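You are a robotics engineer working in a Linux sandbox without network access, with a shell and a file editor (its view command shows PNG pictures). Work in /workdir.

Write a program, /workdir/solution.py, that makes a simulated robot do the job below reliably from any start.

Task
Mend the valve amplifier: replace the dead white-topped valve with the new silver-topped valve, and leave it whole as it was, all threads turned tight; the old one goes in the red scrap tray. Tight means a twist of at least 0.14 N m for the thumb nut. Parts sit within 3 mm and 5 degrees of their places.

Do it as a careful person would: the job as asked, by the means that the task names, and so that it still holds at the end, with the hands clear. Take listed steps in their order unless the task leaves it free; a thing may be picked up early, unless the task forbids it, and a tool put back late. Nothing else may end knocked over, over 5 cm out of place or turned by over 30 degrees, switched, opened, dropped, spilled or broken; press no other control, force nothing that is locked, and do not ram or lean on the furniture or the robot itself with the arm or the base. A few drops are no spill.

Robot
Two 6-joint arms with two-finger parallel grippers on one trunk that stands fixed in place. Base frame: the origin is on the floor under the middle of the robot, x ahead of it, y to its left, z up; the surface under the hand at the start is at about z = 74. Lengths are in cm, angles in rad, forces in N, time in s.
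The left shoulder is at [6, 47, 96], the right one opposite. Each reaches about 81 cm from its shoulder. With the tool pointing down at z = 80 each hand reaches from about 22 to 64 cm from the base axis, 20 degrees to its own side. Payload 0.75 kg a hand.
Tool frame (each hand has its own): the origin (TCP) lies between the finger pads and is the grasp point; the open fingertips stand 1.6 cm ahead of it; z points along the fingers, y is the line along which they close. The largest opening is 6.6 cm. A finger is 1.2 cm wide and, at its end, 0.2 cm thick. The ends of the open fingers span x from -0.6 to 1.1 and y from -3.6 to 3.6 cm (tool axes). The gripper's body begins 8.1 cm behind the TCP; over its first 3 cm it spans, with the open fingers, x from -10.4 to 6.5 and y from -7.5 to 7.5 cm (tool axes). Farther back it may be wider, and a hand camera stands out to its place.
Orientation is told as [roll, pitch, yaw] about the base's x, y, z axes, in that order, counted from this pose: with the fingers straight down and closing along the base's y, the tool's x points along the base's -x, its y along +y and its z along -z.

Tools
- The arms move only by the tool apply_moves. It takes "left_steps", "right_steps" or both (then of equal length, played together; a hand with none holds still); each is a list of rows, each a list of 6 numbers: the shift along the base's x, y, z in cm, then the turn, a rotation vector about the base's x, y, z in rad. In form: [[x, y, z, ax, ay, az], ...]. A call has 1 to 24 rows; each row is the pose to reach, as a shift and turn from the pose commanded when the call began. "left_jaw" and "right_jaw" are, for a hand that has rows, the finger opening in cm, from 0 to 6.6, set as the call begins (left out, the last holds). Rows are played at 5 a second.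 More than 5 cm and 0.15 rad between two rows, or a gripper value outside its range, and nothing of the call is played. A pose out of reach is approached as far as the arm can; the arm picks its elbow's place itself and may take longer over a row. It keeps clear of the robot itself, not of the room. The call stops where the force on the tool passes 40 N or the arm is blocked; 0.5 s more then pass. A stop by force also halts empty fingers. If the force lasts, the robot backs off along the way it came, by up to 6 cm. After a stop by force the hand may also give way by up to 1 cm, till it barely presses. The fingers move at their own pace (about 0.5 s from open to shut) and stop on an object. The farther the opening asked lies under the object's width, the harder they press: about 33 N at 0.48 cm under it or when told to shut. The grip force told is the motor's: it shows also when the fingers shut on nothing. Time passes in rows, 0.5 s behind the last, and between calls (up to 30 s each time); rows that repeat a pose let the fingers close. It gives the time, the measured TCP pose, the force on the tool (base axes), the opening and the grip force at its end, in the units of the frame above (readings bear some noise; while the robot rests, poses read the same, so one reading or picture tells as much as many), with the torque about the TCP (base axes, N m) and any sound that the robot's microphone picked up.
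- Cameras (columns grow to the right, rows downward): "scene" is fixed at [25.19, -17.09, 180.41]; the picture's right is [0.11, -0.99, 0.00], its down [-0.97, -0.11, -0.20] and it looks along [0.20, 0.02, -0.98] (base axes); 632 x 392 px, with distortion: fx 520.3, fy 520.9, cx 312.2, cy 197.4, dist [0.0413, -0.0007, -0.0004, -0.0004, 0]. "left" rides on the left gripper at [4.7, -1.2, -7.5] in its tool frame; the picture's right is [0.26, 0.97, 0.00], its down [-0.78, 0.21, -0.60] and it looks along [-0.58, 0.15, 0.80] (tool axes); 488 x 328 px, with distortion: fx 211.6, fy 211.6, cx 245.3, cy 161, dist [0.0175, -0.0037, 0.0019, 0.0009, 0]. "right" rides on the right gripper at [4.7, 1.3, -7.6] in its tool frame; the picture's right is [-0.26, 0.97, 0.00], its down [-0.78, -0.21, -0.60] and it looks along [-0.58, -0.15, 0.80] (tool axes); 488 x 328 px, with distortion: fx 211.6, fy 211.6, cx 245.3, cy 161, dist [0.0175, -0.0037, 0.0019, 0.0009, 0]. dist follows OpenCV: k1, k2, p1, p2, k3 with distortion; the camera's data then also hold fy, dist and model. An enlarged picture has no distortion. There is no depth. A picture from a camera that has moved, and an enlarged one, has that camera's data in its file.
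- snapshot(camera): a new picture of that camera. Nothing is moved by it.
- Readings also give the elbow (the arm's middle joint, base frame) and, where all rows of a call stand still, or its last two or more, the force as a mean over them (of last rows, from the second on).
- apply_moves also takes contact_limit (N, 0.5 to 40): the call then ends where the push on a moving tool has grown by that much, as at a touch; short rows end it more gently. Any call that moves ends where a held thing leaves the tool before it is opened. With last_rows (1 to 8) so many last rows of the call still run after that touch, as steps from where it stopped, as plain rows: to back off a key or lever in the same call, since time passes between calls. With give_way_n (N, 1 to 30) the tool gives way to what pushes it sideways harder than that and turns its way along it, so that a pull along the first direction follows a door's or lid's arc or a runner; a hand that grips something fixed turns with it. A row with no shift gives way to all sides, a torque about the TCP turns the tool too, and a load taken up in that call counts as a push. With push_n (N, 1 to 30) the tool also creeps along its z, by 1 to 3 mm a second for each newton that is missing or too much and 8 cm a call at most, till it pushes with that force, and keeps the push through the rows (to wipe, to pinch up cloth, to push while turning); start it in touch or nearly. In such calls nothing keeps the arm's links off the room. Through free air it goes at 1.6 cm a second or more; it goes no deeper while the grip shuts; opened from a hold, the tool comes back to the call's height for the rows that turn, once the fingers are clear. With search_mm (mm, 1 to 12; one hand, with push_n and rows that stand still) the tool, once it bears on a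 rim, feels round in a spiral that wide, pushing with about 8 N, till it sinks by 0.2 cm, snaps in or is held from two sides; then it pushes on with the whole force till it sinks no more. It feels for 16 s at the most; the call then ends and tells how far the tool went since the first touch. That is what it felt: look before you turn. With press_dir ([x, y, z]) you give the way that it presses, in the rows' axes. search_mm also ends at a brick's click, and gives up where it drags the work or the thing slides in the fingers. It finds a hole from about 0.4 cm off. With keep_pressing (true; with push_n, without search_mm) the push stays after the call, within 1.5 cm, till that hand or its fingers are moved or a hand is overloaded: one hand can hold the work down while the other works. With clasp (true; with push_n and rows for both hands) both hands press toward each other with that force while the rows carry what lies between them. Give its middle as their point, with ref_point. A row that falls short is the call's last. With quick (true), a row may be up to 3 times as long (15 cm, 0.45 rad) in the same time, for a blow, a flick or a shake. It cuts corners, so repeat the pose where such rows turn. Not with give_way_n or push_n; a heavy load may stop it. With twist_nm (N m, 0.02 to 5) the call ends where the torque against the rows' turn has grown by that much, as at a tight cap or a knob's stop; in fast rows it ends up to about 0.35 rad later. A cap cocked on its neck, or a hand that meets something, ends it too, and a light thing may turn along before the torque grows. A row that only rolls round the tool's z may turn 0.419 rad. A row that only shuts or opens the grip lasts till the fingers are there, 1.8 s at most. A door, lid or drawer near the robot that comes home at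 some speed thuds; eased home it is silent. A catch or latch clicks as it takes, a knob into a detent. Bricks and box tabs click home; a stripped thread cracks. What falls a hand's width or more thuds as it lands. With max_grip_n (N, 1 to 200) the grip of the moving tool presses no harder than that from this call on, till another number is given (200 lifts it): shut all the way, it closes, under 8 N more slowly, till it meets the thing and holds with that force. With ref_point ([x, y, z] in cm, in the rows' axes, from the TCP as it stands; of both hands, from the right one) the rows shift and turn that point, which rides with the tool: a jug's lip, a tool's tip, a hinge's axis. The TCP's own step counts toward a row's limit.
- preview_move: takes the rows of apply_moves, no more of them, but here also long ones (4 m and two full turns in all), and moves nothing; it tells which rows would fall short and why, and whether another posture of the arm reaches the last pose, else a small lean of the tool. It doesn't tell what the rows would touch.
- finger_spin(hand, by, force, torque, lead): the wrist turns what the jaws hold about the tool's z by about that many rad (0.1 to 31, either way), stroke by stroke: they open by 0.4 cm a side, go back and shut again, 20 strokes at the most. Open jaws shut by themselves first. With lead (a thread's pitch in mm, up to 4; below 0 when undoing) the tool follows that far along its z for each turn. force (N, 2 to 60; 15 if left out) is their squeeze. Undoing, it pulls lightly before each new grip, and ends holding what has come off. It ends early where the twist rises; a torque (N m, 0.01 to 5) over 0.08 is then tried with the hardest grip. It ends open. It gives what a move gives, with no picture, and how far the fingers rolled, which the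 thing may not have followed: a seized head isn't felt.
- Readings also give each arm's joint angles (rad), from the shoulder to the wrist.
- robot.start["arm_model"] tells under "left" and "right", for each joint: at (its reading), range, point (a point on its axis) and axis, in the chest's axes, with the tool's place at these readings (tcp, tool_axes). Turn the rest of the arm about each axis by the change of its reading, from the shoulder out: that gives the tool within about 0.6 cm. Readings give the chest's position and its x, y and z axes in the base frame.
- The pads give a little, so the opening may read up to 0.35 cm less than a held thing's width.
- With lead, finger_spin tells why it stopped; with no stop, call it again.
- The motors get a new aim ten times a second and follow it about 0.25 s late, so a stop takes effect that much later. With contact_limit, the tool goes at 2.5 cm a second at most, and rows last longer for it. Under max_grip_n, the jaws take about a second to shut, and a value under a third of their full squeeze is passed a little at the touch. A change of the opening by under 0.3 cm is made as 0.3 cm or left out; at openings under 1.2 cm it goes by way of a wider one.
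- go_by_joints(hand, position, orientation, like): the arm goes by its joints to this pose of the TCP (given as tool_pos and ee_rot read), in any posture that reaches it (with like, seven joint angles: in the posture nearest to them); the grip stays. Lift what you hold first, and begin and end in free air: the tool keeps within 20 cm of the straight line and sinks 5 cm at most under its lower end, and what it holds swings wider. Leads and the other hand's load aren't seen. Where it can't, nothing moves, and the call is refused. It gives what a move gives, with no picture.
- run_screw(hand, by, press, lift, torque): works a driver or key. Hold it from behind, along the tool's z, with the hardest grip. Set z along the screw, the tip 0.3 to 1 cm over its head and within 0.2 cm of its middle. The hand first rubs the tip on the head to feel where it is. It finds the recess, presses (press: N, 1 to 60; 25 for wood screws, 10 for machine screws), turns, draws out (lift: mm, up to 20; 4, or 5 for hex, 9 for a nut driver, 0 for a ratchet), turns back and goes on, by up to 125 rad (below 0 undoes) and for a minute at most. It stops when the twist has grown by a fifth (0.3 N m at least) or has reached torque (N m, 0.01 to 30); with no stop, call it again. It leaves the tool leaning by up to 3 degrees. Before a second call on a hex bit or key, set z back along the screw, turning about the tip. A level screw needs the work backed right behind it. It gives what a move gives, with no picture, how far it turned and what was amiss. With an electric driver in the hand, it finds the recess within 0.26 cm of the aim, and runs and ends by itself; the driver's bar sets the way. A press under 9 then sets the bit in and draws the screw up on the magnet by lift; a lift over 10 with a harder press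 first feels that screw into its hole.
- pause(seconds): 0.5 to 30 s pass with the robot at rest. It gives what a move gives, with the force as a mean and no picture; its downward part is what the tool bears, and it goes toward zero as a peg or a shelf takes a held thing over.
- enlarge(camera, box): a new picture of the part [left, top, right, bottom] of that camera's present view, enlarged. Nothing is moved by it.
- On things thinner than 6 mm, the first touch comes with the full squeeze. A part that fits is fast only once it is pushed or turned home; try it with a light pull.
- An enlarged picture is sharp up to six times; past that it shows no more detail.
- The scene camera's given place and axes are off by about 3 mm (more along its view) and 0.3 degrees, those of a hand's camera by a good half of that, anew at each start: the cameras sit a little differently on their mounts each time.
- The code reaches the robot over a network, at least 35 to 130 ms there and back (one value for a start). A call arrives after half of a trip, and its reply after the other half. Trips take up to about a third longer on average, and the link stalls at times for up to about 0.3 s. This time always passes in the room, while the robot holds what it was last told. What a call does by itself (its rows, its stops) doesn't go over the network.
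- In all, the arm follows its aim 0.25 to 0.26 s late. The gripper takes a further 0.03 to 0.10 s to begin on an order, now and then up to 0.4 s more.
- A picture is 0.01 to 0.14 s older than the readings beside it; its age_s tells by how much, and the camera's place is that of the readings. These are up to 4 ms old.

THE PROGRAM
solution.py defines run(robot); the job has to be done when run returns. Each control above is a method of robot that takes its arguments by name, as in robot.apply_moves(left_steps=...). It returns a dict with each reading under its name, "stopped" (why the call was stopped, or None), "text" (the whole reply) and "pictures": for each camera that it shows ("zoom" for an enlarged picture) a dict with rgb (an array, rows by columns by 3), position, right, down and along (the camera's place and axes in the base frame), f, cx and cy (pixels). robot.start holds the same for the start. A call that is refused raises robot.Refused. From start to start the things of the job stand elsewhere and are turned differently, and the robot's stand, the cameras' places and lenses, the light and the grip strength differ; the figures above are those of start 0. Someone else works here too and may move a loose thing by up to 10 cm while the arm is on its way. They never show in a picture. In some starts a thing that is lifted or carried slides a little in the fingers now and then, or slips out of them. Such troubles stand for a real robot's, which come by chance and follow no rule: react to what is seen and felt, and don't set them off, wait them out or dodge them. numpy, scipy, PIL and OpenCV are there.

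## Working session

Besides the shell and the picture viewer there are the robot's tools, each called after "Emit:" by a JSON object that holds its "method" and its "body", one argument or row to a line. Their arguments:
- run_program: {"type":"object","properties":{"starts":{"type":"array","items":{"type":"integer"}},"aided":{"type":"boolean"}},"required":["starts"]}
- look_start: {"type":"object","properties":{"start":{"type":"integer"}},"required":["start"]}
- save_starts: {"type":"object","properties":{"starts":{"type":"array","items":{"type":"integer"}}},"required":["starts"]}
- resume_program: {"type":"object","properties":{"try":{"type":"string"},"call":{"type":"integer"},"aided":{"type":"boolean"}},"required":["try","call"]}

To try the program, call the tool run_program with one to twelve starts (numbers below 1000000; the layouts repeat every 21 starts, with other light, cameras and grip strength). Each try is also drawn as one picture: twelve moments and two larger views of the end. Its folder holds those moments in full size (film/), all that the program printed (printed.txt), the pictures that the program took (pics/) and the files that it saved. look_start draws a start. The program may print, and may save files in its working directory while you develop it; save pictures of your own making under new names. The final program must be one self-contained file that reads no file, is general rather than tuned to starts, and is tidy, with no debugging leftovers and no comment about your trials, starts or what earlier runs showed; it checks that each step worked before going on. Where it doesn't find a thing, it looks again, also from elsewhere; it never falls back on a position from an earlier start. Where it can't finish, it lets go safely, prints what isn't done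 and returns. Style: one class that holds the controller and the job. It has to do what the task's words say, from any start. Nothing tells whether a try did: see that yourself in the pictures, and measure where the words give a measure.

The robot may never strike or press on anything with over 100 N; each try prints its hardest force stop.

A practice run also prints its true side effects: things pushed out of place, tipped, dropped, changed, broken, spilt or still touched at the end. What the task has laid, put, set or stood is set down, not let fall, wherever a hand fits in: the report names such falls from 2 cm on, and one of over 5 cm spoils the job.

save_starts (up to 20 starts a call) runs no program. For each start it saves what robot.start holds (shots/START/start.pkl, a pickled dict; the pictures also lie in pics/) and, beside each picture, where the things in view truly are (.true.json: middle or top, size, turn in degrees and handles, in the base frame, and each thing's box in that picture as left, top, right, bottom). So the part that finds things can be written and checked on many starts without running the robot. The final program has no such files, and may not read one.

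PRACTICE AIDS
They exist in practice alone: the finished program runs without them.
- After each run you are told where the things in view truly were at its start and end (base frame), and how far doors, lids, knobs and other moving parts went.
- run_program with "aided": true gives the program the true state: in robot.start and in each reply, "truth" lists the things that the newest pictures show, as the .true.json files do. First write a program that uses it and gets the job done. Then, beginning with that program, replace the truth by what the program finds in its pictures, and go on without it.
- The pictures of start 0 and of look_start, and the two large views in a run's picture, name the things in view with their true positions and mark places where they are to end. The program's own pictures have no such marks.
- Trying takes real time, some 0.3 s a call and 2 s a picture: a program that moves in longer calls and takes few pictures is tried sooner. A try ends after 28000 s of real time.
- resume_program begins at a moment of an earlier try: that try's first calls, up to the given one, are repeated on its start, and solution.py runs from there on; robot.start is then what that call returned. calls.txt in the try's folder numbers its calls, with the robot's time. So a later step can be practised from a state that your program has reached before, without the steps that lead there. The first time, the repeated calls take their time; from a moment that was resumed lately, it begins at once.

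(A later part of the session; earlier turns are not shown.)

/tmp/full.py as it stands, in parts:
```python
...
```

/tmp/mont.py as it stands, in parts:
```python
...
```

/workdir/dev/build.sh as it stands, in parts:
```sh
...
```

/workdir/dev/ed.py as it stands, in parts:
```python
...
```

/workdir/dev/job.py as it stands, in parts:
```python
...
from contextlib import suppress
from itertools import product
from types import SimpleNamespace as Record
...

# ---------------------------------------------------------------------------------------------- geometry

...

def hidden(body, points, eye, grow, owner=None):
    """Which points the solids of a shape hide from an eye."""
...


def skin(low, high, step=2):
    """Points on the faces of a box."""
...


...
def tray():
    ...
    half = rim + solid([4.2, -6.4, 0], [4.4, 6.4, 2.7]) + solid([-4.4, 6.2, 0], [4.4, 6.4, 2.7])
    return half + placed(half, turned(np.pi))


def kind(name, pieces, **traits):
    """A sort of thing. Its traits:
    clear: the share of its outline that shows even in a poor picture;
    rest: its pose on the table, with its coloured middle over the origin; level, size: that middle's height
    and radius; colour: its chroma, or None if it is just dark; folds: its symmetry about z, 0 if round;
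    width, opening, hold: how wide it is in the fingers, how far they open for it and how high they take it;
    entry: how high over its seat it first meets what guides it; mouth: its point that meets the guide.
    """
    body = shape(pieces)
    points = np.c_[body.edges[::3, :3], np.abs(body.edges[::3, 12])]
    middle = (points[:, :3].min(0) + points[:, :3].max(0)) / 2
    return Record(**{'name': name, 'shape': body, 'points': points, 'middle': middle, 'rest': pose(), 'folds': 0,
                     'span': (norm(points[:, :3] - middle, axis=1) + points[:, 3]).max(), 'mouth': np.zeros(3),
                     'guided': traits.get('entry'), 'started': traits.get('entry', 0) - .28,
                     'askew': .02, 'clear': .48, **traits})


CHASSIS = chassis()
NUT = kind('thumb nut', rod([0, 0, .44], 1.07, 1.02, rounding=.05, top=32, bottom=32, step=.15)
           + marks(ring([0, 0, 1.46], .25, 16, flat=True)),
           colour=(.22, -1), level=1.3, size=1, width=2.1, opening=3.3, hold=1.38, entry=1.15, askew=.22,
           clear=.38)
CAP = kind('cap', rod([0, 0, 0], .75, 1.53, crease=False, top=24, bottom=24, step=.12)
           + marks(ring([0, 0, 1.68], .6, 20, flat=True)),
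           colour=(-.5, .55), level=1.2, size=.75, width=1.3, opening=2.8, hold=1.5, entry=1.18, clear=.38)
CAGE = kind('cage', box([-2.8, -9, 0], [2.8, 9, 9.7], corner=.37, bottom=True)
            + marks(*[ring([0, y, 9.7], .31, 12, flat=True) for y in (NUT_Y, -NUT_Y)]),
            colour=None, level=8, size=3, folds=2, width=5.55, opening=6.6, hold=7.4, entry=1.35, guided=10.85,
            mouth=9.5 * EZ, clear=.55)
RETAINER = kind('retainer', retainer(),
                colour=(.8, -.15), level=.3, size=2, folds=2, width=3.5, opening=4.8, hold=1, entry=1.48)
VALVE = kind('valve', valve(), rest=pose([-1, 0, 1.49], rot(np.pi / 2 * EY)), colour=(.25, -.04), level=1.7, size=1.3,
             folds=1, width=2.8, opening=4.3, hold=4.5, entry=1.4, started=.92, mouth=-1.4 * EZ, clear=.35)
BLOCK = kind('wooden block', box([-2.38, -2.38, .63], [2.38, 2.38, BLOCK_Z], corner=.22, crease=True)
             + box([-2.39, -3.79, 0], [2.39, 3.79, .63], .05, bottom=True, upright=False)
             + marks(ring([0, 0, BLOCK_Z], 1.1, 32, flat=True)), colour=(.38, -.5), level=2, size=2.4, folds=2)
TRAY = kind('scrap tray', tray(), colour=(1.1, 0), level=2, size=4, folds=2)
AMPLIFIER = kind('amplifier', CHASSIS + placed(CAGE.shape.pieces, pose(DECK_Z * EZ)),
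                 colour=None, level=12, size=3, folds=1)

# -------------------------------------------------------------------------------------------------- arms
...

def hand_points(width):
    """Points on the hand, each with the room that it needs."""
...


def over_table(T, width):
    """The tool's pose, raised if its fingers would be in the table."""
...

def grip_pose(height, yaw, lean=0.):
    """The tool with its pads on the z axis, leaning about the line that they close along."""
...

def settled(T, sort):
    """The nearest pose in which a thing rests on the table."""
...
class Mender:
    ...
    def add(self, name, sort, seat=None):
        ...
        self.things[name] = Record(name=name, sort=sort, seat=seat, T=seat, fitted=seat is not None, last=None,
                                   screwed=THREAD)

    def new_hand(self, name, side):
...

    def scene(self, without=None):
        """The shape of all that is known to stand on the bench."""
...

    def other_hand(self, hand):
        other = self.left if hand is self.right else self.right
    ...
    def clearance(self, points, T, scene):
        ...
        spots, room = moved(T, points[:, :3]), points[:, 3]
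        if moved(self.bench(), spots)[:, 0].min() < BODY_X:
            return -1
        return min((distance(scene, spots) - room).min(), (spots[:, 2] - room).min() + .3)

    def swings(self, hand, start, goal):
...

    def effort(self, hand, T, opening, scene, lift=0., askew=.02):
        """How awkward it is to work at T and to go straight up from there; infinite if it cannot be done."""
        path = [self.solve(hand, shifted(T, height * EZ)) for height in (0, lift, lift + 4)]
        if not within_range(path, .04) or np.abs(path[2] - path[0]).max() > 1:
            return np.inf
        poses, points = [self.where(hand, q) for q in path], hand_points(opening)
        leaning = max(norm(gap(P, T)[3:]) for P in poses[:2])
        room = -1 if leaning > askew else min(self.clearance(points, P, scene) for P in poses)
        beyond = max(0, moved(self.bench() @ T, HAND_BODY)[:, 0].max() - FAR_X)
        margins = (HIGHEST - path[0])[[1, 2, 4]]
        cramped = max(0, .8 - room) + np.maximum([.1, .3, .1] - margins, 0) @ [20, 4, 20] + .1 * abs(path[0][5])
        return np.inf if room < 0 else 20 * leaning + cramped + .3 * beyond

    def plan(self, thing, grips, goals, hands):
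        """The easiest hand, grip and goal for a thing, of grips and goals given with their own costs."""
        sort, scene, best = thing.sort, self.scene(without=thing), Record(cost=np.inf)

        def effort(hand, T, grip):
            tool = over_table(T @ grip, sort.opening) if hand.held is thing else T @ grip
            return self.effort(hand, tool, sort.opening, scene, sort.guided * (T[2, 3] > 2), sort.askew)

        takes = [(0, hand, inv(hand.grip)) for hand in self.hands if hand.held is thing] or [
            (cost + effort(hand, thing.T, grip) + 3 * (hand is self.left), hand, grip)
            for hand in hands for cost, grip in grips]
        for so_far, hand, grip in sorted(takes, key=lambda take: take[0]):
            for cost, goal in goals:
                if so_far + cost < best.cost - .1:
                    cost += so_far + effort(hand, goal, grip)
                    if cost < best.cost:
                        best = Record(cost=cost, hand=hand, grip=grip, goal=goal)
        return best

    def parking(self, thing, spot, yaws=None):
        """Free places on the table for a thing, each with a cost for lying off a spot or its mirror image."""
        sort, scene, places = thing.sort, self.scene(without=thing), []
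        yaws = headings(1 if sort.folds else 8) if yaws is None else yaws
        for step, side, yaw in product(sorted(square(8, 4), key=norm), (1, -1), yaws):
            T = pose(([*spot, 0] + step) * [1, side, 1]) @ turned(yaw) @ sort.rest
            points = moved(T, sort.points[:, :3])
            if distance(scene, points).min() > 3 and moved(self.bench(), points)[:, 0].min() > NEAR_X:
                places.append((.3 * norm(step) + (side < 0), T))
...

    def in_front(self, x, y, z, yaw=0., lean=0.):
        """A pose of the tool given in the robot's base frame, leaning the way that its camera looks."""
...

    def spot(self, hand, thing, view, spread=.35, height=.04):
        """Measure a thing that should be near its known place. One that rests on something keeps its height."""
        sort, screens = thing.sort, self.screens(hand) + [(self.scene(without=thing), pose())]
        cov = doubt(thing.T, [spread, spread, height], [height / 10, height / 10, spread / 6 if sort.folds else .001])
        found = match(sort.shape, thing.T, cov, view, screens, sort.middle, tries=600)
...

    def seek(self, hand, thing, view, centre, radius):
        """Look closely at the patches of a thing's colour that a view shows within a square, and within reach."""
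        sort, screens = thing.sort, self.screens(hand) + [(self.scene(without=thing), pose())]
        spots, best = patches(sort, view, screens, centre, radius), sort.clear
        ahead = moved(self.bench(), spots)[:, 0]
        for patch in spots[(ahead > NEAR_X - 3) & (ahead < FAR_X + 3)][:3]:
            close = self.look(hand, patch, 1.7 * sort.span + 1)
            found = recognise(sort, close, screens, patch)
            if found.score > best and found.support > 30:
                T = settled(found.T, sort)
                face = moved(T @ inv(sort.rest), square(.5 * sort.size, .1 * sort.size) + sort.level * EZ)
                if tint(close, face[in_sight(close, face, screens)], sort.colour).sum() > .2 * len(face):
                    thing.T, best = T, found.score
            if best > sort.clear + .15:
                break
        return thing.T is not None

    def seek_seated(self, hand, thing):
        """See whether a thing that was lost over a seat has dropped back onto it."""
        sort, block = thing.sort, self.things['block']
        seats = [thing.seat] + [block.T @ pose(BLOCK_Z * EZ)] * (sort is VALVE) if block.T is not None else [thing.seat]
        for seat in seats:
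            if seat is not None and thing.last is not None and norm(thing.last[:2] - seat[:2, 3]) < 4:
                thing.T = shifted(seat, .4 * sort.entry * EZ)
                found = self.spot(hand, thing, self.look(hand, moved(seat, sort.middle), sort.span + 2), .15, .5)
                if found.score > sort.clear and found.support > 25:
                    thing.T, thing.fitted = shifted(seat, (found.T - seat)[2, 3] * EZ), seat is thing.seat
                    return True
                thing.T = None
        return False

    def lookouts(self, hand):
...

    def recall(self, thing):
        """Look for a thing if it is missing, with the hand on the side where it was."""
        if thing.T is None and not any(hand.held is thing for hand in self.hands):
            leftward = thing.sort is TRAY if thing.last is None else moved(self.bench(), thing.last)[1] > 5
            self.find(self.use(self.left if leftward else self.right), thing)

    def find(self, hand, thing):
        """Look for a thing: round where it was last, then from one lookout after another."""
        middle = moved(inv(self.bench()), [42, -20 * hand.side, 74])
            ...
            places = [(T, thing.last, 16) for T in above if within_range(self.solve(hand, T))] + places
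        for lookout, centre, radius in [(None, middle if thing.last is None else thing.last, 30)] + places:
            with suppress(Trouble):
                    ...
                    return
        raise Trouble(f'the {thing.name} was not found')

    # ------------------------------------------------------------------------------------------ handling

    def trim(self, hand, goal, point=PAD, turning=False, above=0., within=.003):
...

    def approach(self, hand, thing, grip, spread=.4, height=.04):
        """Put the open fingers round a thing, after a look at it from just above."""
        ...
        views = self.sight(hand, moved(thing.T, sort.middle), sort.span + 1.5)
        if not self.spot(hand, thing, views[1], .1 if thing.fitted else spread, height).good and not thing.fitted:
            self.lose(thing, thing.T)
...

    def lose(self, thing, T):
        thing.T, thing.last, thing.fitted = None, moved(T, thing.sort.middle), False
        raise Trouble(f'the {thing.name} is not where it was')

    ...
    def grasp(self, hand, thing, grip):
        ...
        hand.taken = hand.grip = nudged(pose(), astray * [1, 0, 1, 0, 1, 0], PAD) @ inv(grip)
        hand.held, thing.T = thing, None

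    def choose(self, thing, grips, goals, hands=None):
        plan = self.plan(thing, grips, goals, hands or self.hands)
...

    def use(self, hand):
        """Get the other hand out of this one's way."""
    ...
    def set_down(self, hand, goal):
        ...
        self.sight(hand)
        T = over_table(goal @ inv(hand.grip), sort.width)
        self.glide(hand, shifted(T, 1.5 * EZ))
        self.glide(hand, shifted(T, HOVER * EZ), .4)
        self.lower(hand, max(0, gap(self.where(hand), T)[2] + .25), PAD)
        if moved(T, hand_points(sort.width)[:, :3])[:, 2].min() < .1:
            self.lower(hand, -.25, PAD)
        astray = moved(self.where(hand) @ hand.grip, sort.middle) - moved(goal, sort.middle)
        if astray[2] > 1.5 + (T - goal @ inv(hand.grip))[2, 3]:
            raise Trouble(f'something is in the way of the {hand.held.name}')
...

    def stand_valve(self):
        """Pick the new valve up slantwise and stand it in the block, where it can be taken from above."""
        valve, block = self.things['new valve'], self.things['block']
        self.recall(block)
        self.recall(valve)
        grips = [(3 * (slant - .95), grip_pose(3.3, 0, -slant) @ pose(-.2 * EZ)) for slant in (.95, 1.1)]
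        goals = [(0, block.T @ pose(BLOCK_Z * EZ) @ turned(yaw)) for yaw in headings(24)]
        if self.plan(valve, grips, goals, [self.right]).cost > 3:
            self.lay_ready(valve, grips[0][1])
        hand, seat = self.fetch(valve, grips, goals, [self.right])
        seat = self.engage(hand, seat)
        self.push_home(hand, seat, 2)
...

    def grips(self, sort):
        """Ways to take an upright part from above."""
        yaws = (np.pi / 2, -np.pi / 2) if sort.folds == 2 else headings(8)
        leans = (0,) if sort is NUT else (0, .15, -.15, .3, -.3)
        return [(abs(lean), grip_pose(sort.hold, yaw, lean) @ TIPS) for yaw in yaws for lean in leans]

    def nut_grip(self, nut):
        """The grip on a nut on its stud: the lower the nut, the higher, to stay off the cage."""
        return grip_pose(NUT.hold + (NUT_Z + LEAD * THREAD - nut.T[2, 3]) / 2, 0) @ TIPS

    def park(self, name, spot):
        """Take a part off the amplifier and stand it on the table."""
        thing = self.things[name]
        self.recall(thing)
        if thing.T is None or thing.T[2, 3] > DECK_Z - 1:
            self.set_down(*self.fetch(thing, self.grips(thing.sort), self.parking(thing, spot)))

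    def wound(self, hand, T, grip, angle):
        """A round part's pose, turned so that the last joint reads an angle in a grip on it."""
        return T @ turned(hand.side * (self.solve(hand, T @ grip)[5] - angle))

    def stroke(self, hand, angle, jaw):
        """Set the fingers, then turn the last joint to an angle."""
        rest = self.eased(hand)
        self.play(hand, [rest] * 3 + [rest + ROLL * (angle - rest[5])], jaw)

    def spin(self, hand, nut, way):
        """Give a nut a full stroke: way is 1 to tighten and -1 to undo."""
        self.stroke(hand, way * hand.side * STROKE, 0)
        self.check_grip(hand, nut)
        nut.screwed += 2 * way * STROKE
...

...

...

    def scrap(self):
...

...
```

```bash
cd /workdir && cat > /tmp/t.py <<'E'
def run(robot):
    f = open('/workdir/runs/035_start102/log.pkl', 'rb')
    while True:
        n, name, k, r = pickle.load(f)
        if n == 279 and name == 'apply_moves': break
    rows = np.array(k['right_steps'])[:14]
    robot.pause(seconds=1)
    back = [list(np.r_[r[:3] - rows[-1, :3], rvec(rot(r[3:]) @ rot(rows[-1, 3:]).T)]) for r in list(rows[-2::-1]) + [np.zeros(6)]]
    for i in range(6):
        r = robot.apply_moves(right_steps=back if i % 2 else [list(x) for x in rows])
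        print(i, r['time'], r['right_tool_pos'], r['right_grip_width'], r['stopped'])
        if r['stopped']: break
        r = robot.enlarge(camera='right', box=[130, 30, 330, 165]); cv2.imwrite(f'a{i:02d}.png', r['pictures']['zoom']['rgb'][:, :, ::-1])
E
dev/build.sh /tmp/t.py
```

```text
(no output)
```

Emit:
{"method": "resume_program", "body": {
  "try": "035_start102",
  "call": 278
}}

```text
start 102: the program ran to its end; ended at 449 s after 4 calls; force stops 0; side effects: none; picture: runs/041_start102/film.png
truly, at the start (base frame, cm): valve cage middle [45.7, -15.0, 82.6], turned -90.0 degrees; silver-topped valve middle [45.7, -12.6, 81.1], turned -90.0 degrees; silver-topped valve middle [30.9, -18.3, 75.5], turned 175.0 degrees; thumb nut middle [45.7, -7.2, 88.2], turned -90.0 degrees; thumb nut middle [45.7, -22.8, 88.2], turned -90.0 degrees; dead white-topped valve middle [45.7, -17.4, 81.1], turned -90.0 degrees; amp scrap top [46.0, 8.2, 74.4], turned -90.0 degrees; red scrap tray middle [46.0, 8.2, 75.4], turned -90.0 degrees; amplifier chassis middle [47.9, -15.0, 81.3], turned -90.0 degrees
truly, at the end (base frame, cm): valve retainer middle [38.6, -35.3, 74.2], turned -73.0 degrees; valve cage middle [28.4, -13.3, 78.9], turned -90.0 degrees; silver-topped valve middle [45.6, -12.6, 81.1], turned -90.0 degrees; silver-topped valve middle [45.4, -37.0, 79.1], turned 69.0 degrees; push-on cap middle [28.3, -38.1, 74.8], turned 45.0 degrees; push-on cap middle [28.4, -33.2, 74.8], turned -136.0 degrees; thumb nut middle [33.7, 0.8, 74.7], turned -137.0 degrees; thumb nut middle [33.3, -35.8, 74.7], turned -173.0 degrees; dead white-topped valve middle [45.6, -17.4, 81.1], turned -90.0 degrees; amp scrap top [46.0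, 8.2, 74.4], turned -90.0 degrees; amplifier chassis middle [47.9, -15.0, 81.3], turned -90.0 degrees; pickup cover middle [51.5, 41.5, 74.9], turned -90.0 degrees; cream coil middle [47.5, 54.0, 74.6], turned -86.0 degrees; amplifier leaflet middle [74.1, -10.3, 87.3], turned -89.0 degrees; black coil middle [54.0, 54.0, 74.6], turned -93.0 degrees; red scrap tray middle [46.0, 8.2, 75.4], turned -90.0 degrees
0 446.4 [33.99, -48.06, 92.18] 3.5 None
1 448.9 [40.01, -30.39, 92.48] 0.0 stopped in row 7 (right hand): the held thing left the tool; the commanded pose is now the measured one
```

```bash
cd /workdir && python3 /tmp/mont.py /tmp/m.png 3 runs/040_start102/a00.png runs/040_start102/a13.png runs/041_start102/a00.png
```

```text
(no output)
```

View /tmp/m.png

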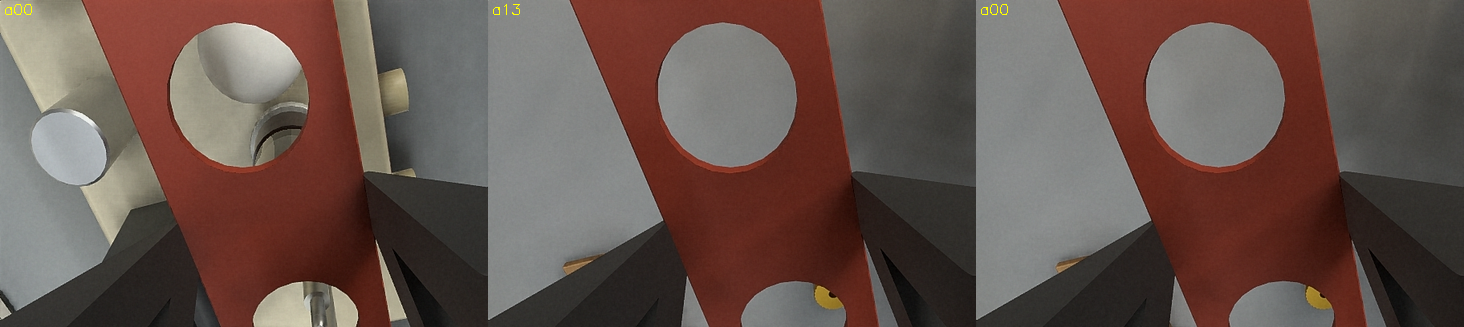

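```bash
cd /workdir && cp -r src /tmp/src_041 && cat > /tmp/e3.py <<'E'
import sys; sys.path.insert(0,'/workdir/dev')
from ed import *
sub(A, "from itertools import product", "from functools import lru_cache\nfrom itertools import product")
# ---- shapes
cut(B, "def hidden(", "def skin(", '''def pierce(body, points, rays, grow=0):
    """How far along each ray, from 0 to 1, it leaves each solid of a shape; 0 where it misses the solid."""
    if not len(body.planes):
        return np.zeros((len(points), 1))
    height, slope = points @ body.planes[:, :3].T + body.planes[:, 3] - grow, rays @ body.planes[:, :3].T
    cut = -height / np.where(np.abs(slope) < 1e-9, 1e-9, slope)
    enter = np.maximum.reduceat(np.where(slope <= -1e-9, cut, 0), body.starts, axis=1)
    leave = np.minimum.reduceat(np.where(slope > -1e-9, cut, 1), body.starts, axis=1).clip(0, 1)
    return np.where(np.maximum(enter, 0) < leave, leave, 0)


def hidden(body, points, eye, grow, owner=-1):
    """Which points the solids of a shape hide from an eye; a point's own solid does not count."""
    hit = pierce(body, points, eye - points, grow) > 0
    return (hit & (np.reshape(owner, (-1, 1)) != np.arange(hit.shape[1]))).any(1)


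def on_top(body, points):
    """The points, each at the height of the highest solid of a shape there, or on the table."""
    return np.c_[points[:, :2], 20 * pierce(body, points * [1, 1, 0], 20 * EZ).max(1)]


''')
# ---- models
sub(C, """    return half + placed(half, turned(np.pi))
""", """    return half + placed(half, turned(np.pi)) + solid([-4.2, -6.2, 0], [4.2, 6.2, .38])


def nut():
    hub = marks(*[ring([0, 0, z], radius, count, -EZ) for z, radius, count in ((0, .6, 20), (.44, 1.07, 32))],
                ring([0, 0, 0], .25, 16, -EZ, flat=True), ring([0, 0, 1.46], .25, 16, flat=True))
    return rod([0, 0, .44], 1.07, 1.02, rounding=.05, top=32, step=.15) + rod([0, 0, 0], .6, .44, step=.15) + hub


def cap():
    return (rod([0, 0, 0], .75, 1.53, crease=False, top=24, bottom=24, step=.12)
            + marks(ring([0, 0, 1.68], .6, 20), ring([0, 0, 0], .28, 16, -EZ, flat=True)))


def resting(sort, slant):
    \"\"\"A thing's pose on the table when its z axis slants so far toward x, with its spot over the origin.\"\"\"
    T = pose(R=rot(slant * EY)) @ pose(-sort.spot * EZ)
    return shifted(T, -moved(T, sort.shape.edges[:, :3])[:, 2].min() * EZ)
""")
cut(C, "def kind(", "# ----------------------------------------------------------------------------------------------", '''def kind(name, pieces, **traits):
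    """A sort of thing. Its traits:
    clear: the share of its outline that shows even in a poor picture; folds: its symmetry about z, 0 if round;
    slants: the angles of its z axis in which it can rest, the usual one first;
    colour: its chroma, or None if it is just dark; spot, size: where on its axis, and how widely, that shows;
    level: how high over the table that is when it rests;
    width, opening: how wide it is in the fingers, and how far they open for it;
    hold, waist: how high the fingers take it from above and from the side;
    entry, started, guided: how high over its seat it meets its guide, is surely on it, and is clear of it;
    mouth: its point that meets the guide; askew: how far the tool may lean from its grip.
    """
    body, entry = shape(pieces), traits.get('entry', 0)
    points = np.c_[body.edges[::3, :3], np.abs(body.edges[::3, 12])]
    middle = (points[:, :3].min(0) + points[:, :3].max(0)) / 2
    sort = Record(**{'clear': .48, 'folds': 0, 'slants': (0,), 'spot': 0, 'started': entry - .28, 'guided': entry,
                     'mouth': np.zeros(3), 'askew': .02, **traits}, name=name, shape=body, points=points,
                  middle=middle, span=(norm(points[:, :3] - middle, axis=1) + points[:, 3]).max())
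    sort.rests = [resting(sort, slant) if slant else pose() for slant in sort.slants]
    return sort


CHASSIS = chassis()
NUT = kind('thumb nut', nut(), slants=(0, .75, np.pi / 2, np.pi), clear=.38, colour=(.22, -1), spot=.95, size=1,
           level=1.3, width=2.1, opening=3.3, hold=1.38, waist=.95, entry=1.15, askew=.22)
CAP = kind('cap', cap(), slants=(0, np.pi / 2, np.pi), clear=.38, colour=(-.5, .55), spot=.8, size=.75, level=1.2,
           width=1.3, opening=2.8, hold=1.5, waist=.8, entry=1.18)
CAGE = kind('cage', box([-2.8, -9, 0], [2.8, 9, 9.7], corner=.37, bottom=True)
            + marks(*[ring([0, y, 9.7], .31, 12, flat=True) for y in (NUT_Y, -NUT_Y)]), clear=.55, folds=2,
            colour=None, size=3, level=8, width=5.55, opening=6.6, hold=7.4, entry=1.35, guided=10.85, mouth=9.5 * EZ)
RETAINER = kind('retainer', retainer(), folds=2, colour=(.8, -.15), size=2, level=.3, width=3.5, opening=4.8, hold=1,
                entry=1.48)
VALVE = kind('valve', valve(), slants=(np.pi / 2,), clear=.35, colour=(.25, -.04), spot=1, size=1.3, level=1.7,
             width=2.8, opening=4.3, hold=4.5, waist=3.3, entry=1.4, started=.92, mouth=-1.4 * EZ)
BLOCK = kind('wooden block', box([-2.38, -2.38, .63], [2.38, 2.38, BLOCK_Z], corner=.22, crease=True)
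             + box([-2.39, -3.79, 0], [2.39, 3.79, .63], .05, bottom=True, upright=False)
             + marks(ring([0, 0, BLOCK_Z], 1.1, 32, flat=True)), folds=2, colour=(.38, -.5), size=2.4, level=2)
TRAY = kind('scrap tray', tray(), folds=2, colour=(1.1, 0), size=4, level=2)
AMPLIFIER = kind('amplifier', CHASSIS + placed(CAGE.shape.pieces, pose(DECK_Z * EZ)), folds=1, colour=None, size=3,
                 level=12)

''')
sub(C, "def hand_points(width):", "@lru_cache(maxsize=16)\ndef hand_points(width):")
# ---- vision
cut(D, "def settled(", None, '''def is_round(sort, T):
    """Whether a thing in this pose looks the same from all sides."""
    return not sort.folds and abs(T[2, 2]) > .99


def settled(T, sort, rest, height):
    """The nearest pose in which a thing rests in a given way on a level surface."""
    R = T[:3, :3] @ rest[:3, :3].T
    flat = pose(height * EZ) @ turned(np.arctan2(R[1, 0] - R[0, 1], R[0, 0] + R[1, 1])) @ rest
    return shifted(flat, (moved(T, sort.middle) - moved(flat, sort.middle)) * [1, 1, 0])


def patches(sort, view, screens, centre, radius, floor=shape([])):
    """Where, within a square on the table or on a floor, a view shows a thing's colour; the clearest first."""
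    step = max(.3, sort.size / 4)
    grid = on_top(floor, square(radius, step) + [centre[0], centre[1], 0]) + sort.level * EZ
    seen, heat = in_sight(view, grid, screens), np.zeros(len(grid), np.float32)
    heat[seen] = tint(view, grid[seen], sort.colour)
    heat = cv2.GaussianBlur(heat.reshape(round(len(grid) ** .5), -1), (0, 0), .6 * sort.size / step)
    peaks = np.flatnonzero((heat == cv2.dilate(heat, np.ones((9, 9), np.uint8))) & (heat > .2))
    return grid[peaks[np.argsort(grid[peaks, 2] - 3 * heat.flat[peaks])]]


def recognise(sort, view, screens, patch, slack=1):
    """The best fit of a thing that rests at a patch; slack widens its height and tilt."""
    offsets, fits = square(max(1.2 * sort.size, .6 * sort.span), .15 * sort.size), []
    blur = int(np.clip(.2 * sort.size * view.f / norm(view.T[:3, 3] - patch), 2, 7))
    for rest in sort.rests:
        period, rated = .1 if is_round(sort, rest) else 2 * np.pi / max(1, sort.folds), []
        for yaw in np.arange(-period / 2, period / 2, np.pi / 18):
            T = pose(patch - sort.level * EZ) @ turned(yaw) @ rest
            edge = outline(sort.shape, T, view, screens)
            if len(edge.points) >= 12:
                merit = rate(view, edge, T, np.c_[offsets @ T[:3, :3], 0 * offsets], np.zeros(3), blur)
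                rated.append((merit.max(), shifted(T, offsets[merit.argmax()])))
        starts = [T for _, T in sorted(rated, key=lambda item: -item[0])]
        for T in starts[:3] + [T for T in starts if T[:3, 2] @ starts[0][:3, 2] < .5][:1]:
            cov = doubt(T, [.2 * sort.size] * 2 + [.2 * slack], [.006 * slack] * 2 + [min(.08, period / 100)])
            fits.append(match(sort.shape, T, cov, view, screens, sort.middle, tries=600))
            fits[-1].rest = rest
    return max(fits, key=lambda found: (found.score - .25) * found.support ** .5, default=Record(score=0, support=0))


''')
sub(D, "[min(.08, period / 100)]", "[.001 if is_round(sort, T) else .08]")
# ---- sensing
sub(F, "spread / 6 if sort.folds else .001])", "spread / 6 * ~is_round(sort, thing.T) + .001])")
sub(F, """        cov = doubt(thing.T, [spread, spread, height], [height / 10, height / 10, spread / 6 * ~is_round(sort, thing.T) + .001])
""", """        height = thing.unrest if height is None else height
        swing = .001 if is_round(sort, thing.T) else spread / min(6, 2 * sort.span)
        cov = doubt(thing.T, [spread, spread, height], [height / 10, height / 10, swing])
""")
sub(F, "def spot(self, hand, thing, view, spread=.35, height=.04):", "def spot(self, hand, thing, view, spread=.35, height=None):")
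cut(F, "    def seek(self", "    def seek_seated(", '''    def seek(self, hand, thing, view, centre, radius):
        """Look closely at the patches of a thing's colour that a view shows within a square, and within reach.

        A thing that has been lost may lie on top of another, or lean on it.
        """
        sort, screens = thing.sort, self.screens(hand) + [(self.scene(without=thing), pose())]
        floor = self.scene(without=thing, small=False) if radius < 20 else shape([])
        spots, best = patches(sort, view, screens, centre, radius, floor), sort.clear
        ahead = moved(self.bench(), spots)[:, 0]
        for patch in spots[(ahead > NEAR_X - 6) & (ahead < FAR_X + 3)][:4]:
            close = self.look(hand, patch, 1.7 * sort.span + 1)
            found = recognise(sort, close, screens, patch)
            if found.support > 30:
                score, T, unrest = found.score, settled(found.T, sort, found.rest, patch[2] - sort.level), .04
                if thing.last is not None and sort.span > 3:
                    cov = doubt(T, [.8, .8, 1.2], [.15, .15, .1])
                    free = match(sort.shape, T, cov, close, screens, sort.middle, tries=4000)
                    if free.score > score + .08:
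                        score, T, unrest = free.score, free.T, .4
                face = moved(T @ inv(found.rest), square(.5 * sort.size, .1 * sort.size) + sort.level * EZ)
                if score > best and tint(close, face[in_sight(close, face, screens)], sort.colour).sum() > len(face) / 5:
                    best, thing.T, thing.unrest = score, T, unrest
            if best > sort.clear + .15:
                break
        return thing.T is not None

''')
cut(F, "    def recall(self", "    def find(self", '''    def recall(self, thing):
        """Look for a thing if it is missing, first with the hand on the side where it was."""
        if thing.T is None and not self.holder(thing):
            leftward = thing.sort is TRAY if thing.last is None else moved(self.bench(), thing.last)[1] > 5
            if not any(self.find(self.use(hand), thing) for hand in self.hands[::-1 if leftward else 1]):
                raise Trouble(f'the {thing.name} was not found')

''')
sub(F, """        for lookout, centre, radius in [(None, middle if thing.last is None else thing.last, 30)] + places:""",
       """        for lookout, centre, radius in [(None, *places[0][1:])] + places:""")
sub(F, """                    return
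        raise Trouble(f'the {thing.name} was not found')

""", """                    return True
        return False

""")
# ---- control
sub(E, """                                   screwed=THREAD)
""", """                                   unrest=.04, screwed=THREAD)

    def holder(self, thing):
        return next((hand for hand in self.hands if hand.held is thing), None)
""")
cut(E, "    def scene(self", "    def other_hand(", '''    def scene(self, without=None, small=True):
        """The shape of all that is known to stand on the bench, or of all but the small round parts."""
        return shape(CHASSIS + [piece for thing in self.things.values()
                                if thing.T is not None and thing is not without and (small or thing.sort.folds)
                                for piece in placed(thing.sort.shape.pieces, thing.T)])

''')
sub(E, """        if moved(self.bench(), spots)[:, 0].min() < BODY_X:
            return -1
        return min((distance(scene, spots) - room).min(), (spots[:, 2] - room).min() + .3)
""", """        under = (spots[:, 2] - room).min() + .3
        if under < 0 or moved(self.bench(), spots)[:, 0].min() < BODY_X:
            return -1
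        return min(under, (distance(scene, spots) - room).min())
""")
cut(E, "    def effort(self", "    def in_front(", '''    def effort(self, hand, T, opening, scene, lift=0., askew=.02):
        """How awkward it is to work at T and to go straight up from there; infinite if it cannot be done."""
        points = hand_points(opening)
        if self.clearance(points, T, scene) < 0:
            return np.inf
        path = [self.solve(hand, shifted(T, height * EZ)) for height in (0, lift, lift + 4)]
        if not within_range(path, .04) or np.abs(path[2] - path[0]).max() > 1:
            return np.inf
        poses = [self.where(hand, q) for q in path]
        leaning = max(norm(gap(P, T)[3:]) for P in poses[:2])
        room = -1 if leaning > askew else min(self.clearance(points, P, scene) for P in poses)
        beyond = max(0, moved(self.bench() @ T, HAND_BODY)[:, 0].max() - FAR_X)
        margins = (HIGHEST - path[0])[[1, 2, 4]]
        cramped = max(0, .8 - room) + np.maximum([.1, .3, .1] - margins, 0) @ [20, 4, 20] + .1 * abs(path[0][5])
        return np.inf if room < 0 else 20 * leaning + cramped + .3 * beyond

    def plan(self, thing, grips, goals, hands):
        """The easiest hand, grip and goal for a thing, of grips and goals given with their own costs.

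        A round thing arrives turned about its axis as suits the grip. Where the fingers reach below a thing,
        it is let go a little above its goal.
        """
        sort, scene, best = thing.sort, self.scene(without=thing), Record(cost=np.inf)

        def effort(hand, T, grip, give):
            short = lacking(T @ grip, sort.opening) * bool(give)
            return np.inf if short > give else short + self.effort(
                hand, shifted(T @ grip, short * EZ), sort.opening, scene, sort.guided * (T[2, 3] > 2), sort.askew)

        holder, goals = self.holder(thing), sorted(goals, key=lambda goal: goal[0])
        takes = [(cost + 3 * (hand is self.left), hand, grip) for hand in hands for cost, grip in grips]
        if holder:
            takes = [(0, holder, inv(holder.grip)) for _, grip in grips if abs(tilt(grip) - tilt(holder.grip)) < .3][:1]
        for so_far, hand, grip in sorted(takes, key=lambda take: take[0]):
            if not holder and so_far < best.cost:
                so_far += effort(hand, thing.T, grip, 0)
            spin = turned(0 if sort.folds else wrapped(np.arctan2(grip[0, 1], grip[1, 1]), np.pi))
            for cost, goal in takewhile(lambda goal: so_far + goal[0] < best.cost - .1, goals):
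                cost += so_far + effort(hand, goal @ spin, grip, 1)
                if cost < best.cost:
                    best = Record(cost=cost, hand=hand, grip=grip, goal=goal @ spin)
        return best

    def parking(self, thing, spot, yaws=None):
        """Free places on the table for a thing, each with a cost for lying off a spot or its mirror image."""
        sort, scene, places = thing.sort, self.scene(without=thing), []
        yaws = headings(1 if sort.folds else 8) if yaws is None else yaws
        for step, side, yaw in product(square(8, 4), (1, -1), yaws):
            T = pose(([*spot, 0] + step) * [1, side, 1]) @ turned(yaw) @ sort.rests[0]
            points = moved(T, sort.points[:, :3])
            if distance(scene, points).min() > 3 and moved(self.bench(), points)[:, 0].min() > NEAR_X:
                places.append((.3 * norm(step) + (side < 0), T))
        return places

''')
sub(A, "from itertools import product", "from itertools import product, takewhile")
cut(C, "def over_table(", "def grip_pose(", '''def lacking(T, width):
    """How far the tool has to be raised from T for its fingers to be above the table."""
    return max(0, -moved(T, hand_points(width)[:, :3])[:, 2].min())


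''')
# ---- handling
sub(G, "def approach(self, hand, thing, grip, spread=.4, height=.04):", "def approach(self, hand, thing, grip, spread=.4):")
sub(G, ".1 if thing.fitted else spread, height).good", ".1 if thing.fitted else spread).good")
sub(G, """    def lose(self, thing, T):
        thing.T, thing.last, thing.fitted = None, moved(T, thing.sort.middle), False
        raise""", """    def forget(self, thing, T):
        \"\"\"Note that a thing has to be looked for near a pose.\"\"\"
        thing.T, thing.last, thing.fitted = None, moved(T, thing.sort.middle), False

    def lose(self, thing, T):
        self.forget(thing, T)
        raise""")
sub(G, "        hand.held, thing.T = thing, None\n", "        hand.held, thing.T, thing.unrest = thing, None, .04\n")
cut(G, "    def choose(self", "    def use(self", '''    def grips(self, sort):
        """Ways to take an upright part from above, each with a cost; a long part anywhere along it."""
        leans = (0,) if sort is NUT else (0, .15, -.15, .3, -.3)
        if not sort.folds:
            return [(abs(lean), grip_pose(sort.hold, yaw, lean) @ TIPS) for lean in leans for yaw in headings(8)]
        return [(abs(lean) + .5 * abs(along) + 2 * higher,
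                 pose(along * EY) @ grip_pose(sort.hold - .35 + higher, yaw, lean) @ TIPS)
                for along, lean, higher, yaw in product((0, 2.5, -2.5, 5, -5), leans, (0, .35), (np.pi / 2, -np.pi / 2))]

    def holds(self, thing):
        """Ways to take a thing however it lies, each with a cost; or the way that it is held."""
        sort, holder = thing.sort, self.holder(thing)
        if holder or sort.folds:
            return [(0, inv(holder.grip))] if holder else self.grips(sort)
        back, slant = pose(-max(.3, 1.5 - sort.width / 2 - .1) * EZ), tilt(thing.T)
        return [(abs(lean) + 3 * abs(roll * np.sin(slant)),
                 grip_pose(sort.waist, flip + roll, np.cos(flip) * (lean - slant)) @ back)
                for lean, roll, flip in product((0, .25, -.25, .5, -.5, .7, -.7),
                                                (0, .25, -.25, .45, -.45, 1, -1, 1.57), (0, np.pi))]

    def take(self, thing, plan):
        """Have a thing in a hand as planned, lifted clear."""
        if plan.cost == np.inf:
            raise Trouble(f'there is no good grip for the {thing.name}')
        hand = self.use(plan.hand)
        if not hand.held:
            self.approach(hand, thing, plan.grip)
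            self.grasp(hand, thing, plan.grip)
            self.rise(hand, thing.sort.entry + .5, .4)
            self.rise(hand, (thing.sort.guided - thing.sort.entry) * thing.fitted + 1.5)
            thing.fitted = False
        return hand, plan.goal

    def fetch(self, thing, grips, goals, hands=None, easy=np.inf):
        """Take a thing in one of some grips that suits one of some goals; if that is not easy, move it first."""
        hands = hands or self.hands
        for limit in easy, np.inf, np.inf, np.inf, None:
            self.recall(thing)
            plan = self.plan(thing, grips, goals, hands)
            if thing.fitted or limit is None or plan.cost < limit:
                return self.take(thing, plan)
            self.rearrange(thing, grips[0][1], goals, hands)

    def rearrange(self, thing, grip, goals, hands):
        """Move a thing that lies badly to where a grip is easy, and turn it as near to its usual pose as can be."""
        sort, scene = thing.sort, self.scene(without=thing)

        def effort(hand, T):
            return min(6, self.effort(hand, shifted(T @ grip, .4 * EZ), sort.opening, scene, askew=sort.askew))

        user = min(hands, key=lambda hand: min(effort(hand, goal) for _, goal in goals[:24]))
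        turns = [(10 * (slant - sort.slants[0]), rest) for slant, rest in zip(sort.slants, sort.rests)]
        turns += [(1.5, resting(sort, slant)) for slant in (.25, -.25) if len(sort.slants) > 1]
        places = [(cost + far + 2 * effort(user, T), T @ inv(sort.rests[0]))
                  for far, spot in ((0, (-11, -27)), (2, (-14, -7))) for cost, T in self.parking(thing, spot, headings(8))]
        plan = self.plan(thing, self.holds(thing), [(cost + more, T @ rest) for cost, T in places for more, rest in turns],
                         self.hands)
        if plan.cost == np.inf and thing.T is not None:
            return self.shove(thing)
        self.set_down(*self.take(thing, plan))
        self.forget(thing, thing.T)

    def shove(self, thing):
        """Push a thing that lies too near something for any grip toward more room, best along its length."""
        sort, scene, best = thing.sort, self.scene(without=thing), Record(cost=np.inf)
        points, holds = moved(thing.T, sort.points[:, :3]), sorted(self.holds(thing), key=lambda hold: hold[0])
        for yaw in headings(8):
            way = rot(yaw * EZ) @ unit(np.cross(EZ, thing.T[:3, 1]))
            rooms = [distance(scene, points + way * far).min() for far in (2, 4, 6, 8, 10)]
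            ahead = moved(self.bench(), points + 10 * way)[:, 0]
            if min(rooms) < -.1 or ahead.min() < NEAR_X or ahead.max() > FAR_X:
                continue
            worth = 3 * min(rooms[-1], 3) + np.ptp(points @ way) - .1 * ahead.mean()
            for (cost, grip), hand in product(holds[:30], self.hands):
                T, cost = thing.T @ grip, cost - worth + 3 * (hand is self.left)
                behind = (points @ way - sort.points[:, 3]).min() - moved(T, 1.3 * EZ) @ way - 1.6
                path = [shifted(T, way * (behind + far)) for far in (0, 5.5, 11)]
                for T in path:
                    cost += self.effort(hand, T, 1.2, scene) if cost < best.cost else 0
                if cost < best.cost:
                    best = Record(cost=cost, hand=hand, start=path[0], end=path[-1], place=shifted(thing.T, 10 * way))
        if best.cost == np.inf:
            raise Trouble(f'the {thing.name} cannot be reached')
        hand = self.use(best.hand)
        self.travel(hand, shifted(best.start, 5 * EZ), jaw=1.2)
        self.sight(hand)
        self.forget(thing, best.place)
        self.glide(hand, best.start)
        self.glide(hand, best.end, .6)
        self.rise(hand, 5)

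''')
sub(G, """        T = over_table(goal @ inv(hand.grip), sort.width)
""", """        short = lacking(goal @ inv(hand.grip), sort.width)
        T = shifted(goal @ inv(hand.grip), short * EZ)
""")
sub(G, "        if moved(T, hand_points(sort.width)[:, :3])[:, 2].min() < .1:\n", "        if lacking(shifted(T, -.1 * EZ), sort.width):\n")
sub(G, "if astray[2] > 1.5 + (T - goal @ inv(hand.grip))[2, 3]:", "if astray[2] > short + 1.5:")
# ---- job
cut(H, "    def stand_valve(self", "    def nut_grip(", '''    def stand_valve(self):
        """Pick the new valve up slantwise and stand it in the block, where it can be taken from above."""
        valve, block = self.things['new valve'], self.things['block']
        grips = [(3 * (slant - .95), grip_pose(VALVE.waist, 0, -slant) @ pose(-.2 * EZ)) for slant in (.95, 1.1)]
        goals = [(0, block.T @ pose(BLOCK_Z * EZ) @ turned(yaw)) for yaw in headings(24)]
        hand, seat = self.fetch(valve, grips, goals, [self.right], easy=3)
        seat = self.engage(hand, seat)
        self.push_home(hand, seat, 2)
        self.release(hand, seat)

''')
sub(H, """        hand = self.use(self.choose(nut, [(0, turned(yaw) @ grip) for yaw in headings(8)], [(0, nut.T)]).hand)
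""", """        hand = self.use(min(self.hands, key=lambda hand: 3 * (hand is self.left) + self.effort(
            hand, self.wound(hand, nut.T, grip, 0) @ grip, NUT.opening, self.scene(without=nut), NUT.entry, NUT.askew)))
""")
cut(H, "    def scrap(self", "    def steps(self", '''    def hand_over(self, valve):
        """Pull a valve from its socket with the right hand, and pass it to the left one."""
        right, left = self.hands
        middle = pose(moved(inv(self.bench()), [34, 2, 92]))
        goals = [(0, middle @ turned(yaw) @ VALVE.rests[0] @ turned(roll))
                 for yaw in (-1.6, -2, -2.4) for roll in headings(8)]
        _, goal = self.fetch(valve, self.grips(VALVE), goals, [right])
        self.travel(right, goal @ inv(right.grip))
        self.sight(right)
        T, grip = self.where(right) @ right.grip, grip_pose(1.2, 0, -1.8)
        valve.T, valve.unrest = T @ turned(np.arctan2(-T[2, 1], -T[2, 0])), .4
        self.approach(left, valve, grip, .6)
        self.grasp(left, valve, grip)
        self.set_jaw(right, 5)
        right.held = None
        self.glide(right, self.where(right) @ pose(-7 * EZ), 1.5)
        self.stand_by(right)

    def scrap(self):
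        """Lay the dead valve in the tray, which only the left hand reaches."""
        valve, tray = self.dead, self.things['tray']
        self.recall(valve)
        if valve.fitted or self.right.held is valve and tilt(self.right.grip) > 2.6:
            self.hand_over(valve)
        self.recall(tray)
        lying = [pose([0, 0, .4]) @ turned(yaw) @ pose(-1.85 * EX) @ VALVE.rests[0] for yaw in (np.pi / 2, -np.pi / 2)]
        self.fetch(valve, self.holds(valve), [(0, tray.T @ T) for T in lying], [self.left])
        self.travel(self.left, pose(tray.T[:3, 3] + 16 * EZ) @ grip_pose(0, -np.pi / 2))
        self.forget(tray, tray.T)
        self.recall(tray)
        self.set_down(*self.fetch(valve, self.holds(valve), [(0, tray.T @ T) for T in lying], [self.left]))

    def refit(self, name, force):
        """Take a part from the table and push it home on its seat, a long one the way round that it was."""
        thing = self.things[name]
        yaws = (0, np.pi) if thing.sort.folds else headings(8)
        goals = [(yaw * thing.sort.folds, thing.seat @ turned(yaw)) for yaw in yaws]
        hand, seat = self.fetch(thing, self.grips(thing.sort), goals)
        seat = self.engage(hand, seat, feel=thing.sort is VALVE)
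        self.push_home(hand, seat, force)
        thing.fitted = True
        self.release(hand, seat)

    def plug_in(self):
        """Plug the new valve in, after standing it up again if it has fallen."""
        valve = self.things['new valve']
        self.recall(valve)
        if tilt(self.right.grip) < 2.6 if valve.T is None else tilt(valve.T) > .5:
            self.stand_valve()
        self.refit(valve.name, 20)

''')
sub(H, "self.refit, 'new valve', 20)", "self.plug_in)")
sub(H, "for _ in range(5):\n            try:", "for _ in range(7):\n            try:")
E
python3 /tmp/e3.py && dev/build.sh /tmp/full.py && grep -n "\.rest\b" src/* dev/mock.py
```

```text
src/d_vision.py:217:            fits[-1].rest = rest
src/f_sensing.py:113:                score, T, unrest = found.score, settled(found.T, sort, found.rest, patch[2] - sort.level), .04
src/f_sensing.py:119:                face = moved(T @ inv(found.rest), square(.5 * sort.size, .1 * sort.size) + sort.level * EZ)
dev/mock.py:14:    T = turned(np.radians(yaw)) @ VALVE.rest
```

```bash
cd /workdir; ls; ls src dev; wc -l src/*.py; ls runs | tail -15
```

```text
__pycache__
dev
pics
runs
shots
solution.py
src
start0
dev:
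P.json
__pycache__
around.sh
brief.sh
build.sh
bundle.py
calls.py
ctl.py
devjob.py
ed.py
harness.py
job.py
kin.py
log.py
mock.py
model.py
plays.py
plot.py
sum.sh
tools.py
vis.py

src:
a_geometry.py
b_shapes.py
c_models.py
d_vision.py
e_control.py
f_sensing.py
g_handling.py
h_job.py
   95 src/a_geometry.py
  134 src/b_shapes.py
  203 src/c_models.py
  220 src/d_vision.py
  296 src/e_control.py
  184 src/f_sensing.py
  266 src/g_handling.py
  254 src/h_job.py
 1652 total
035_start104
035_start84
035_start87
035_start88
035_start91
035_start94
035_start96
035_start97
035_start98
036_start87
037_start102
038_start102
039_start102
040_start102
041_start102
```

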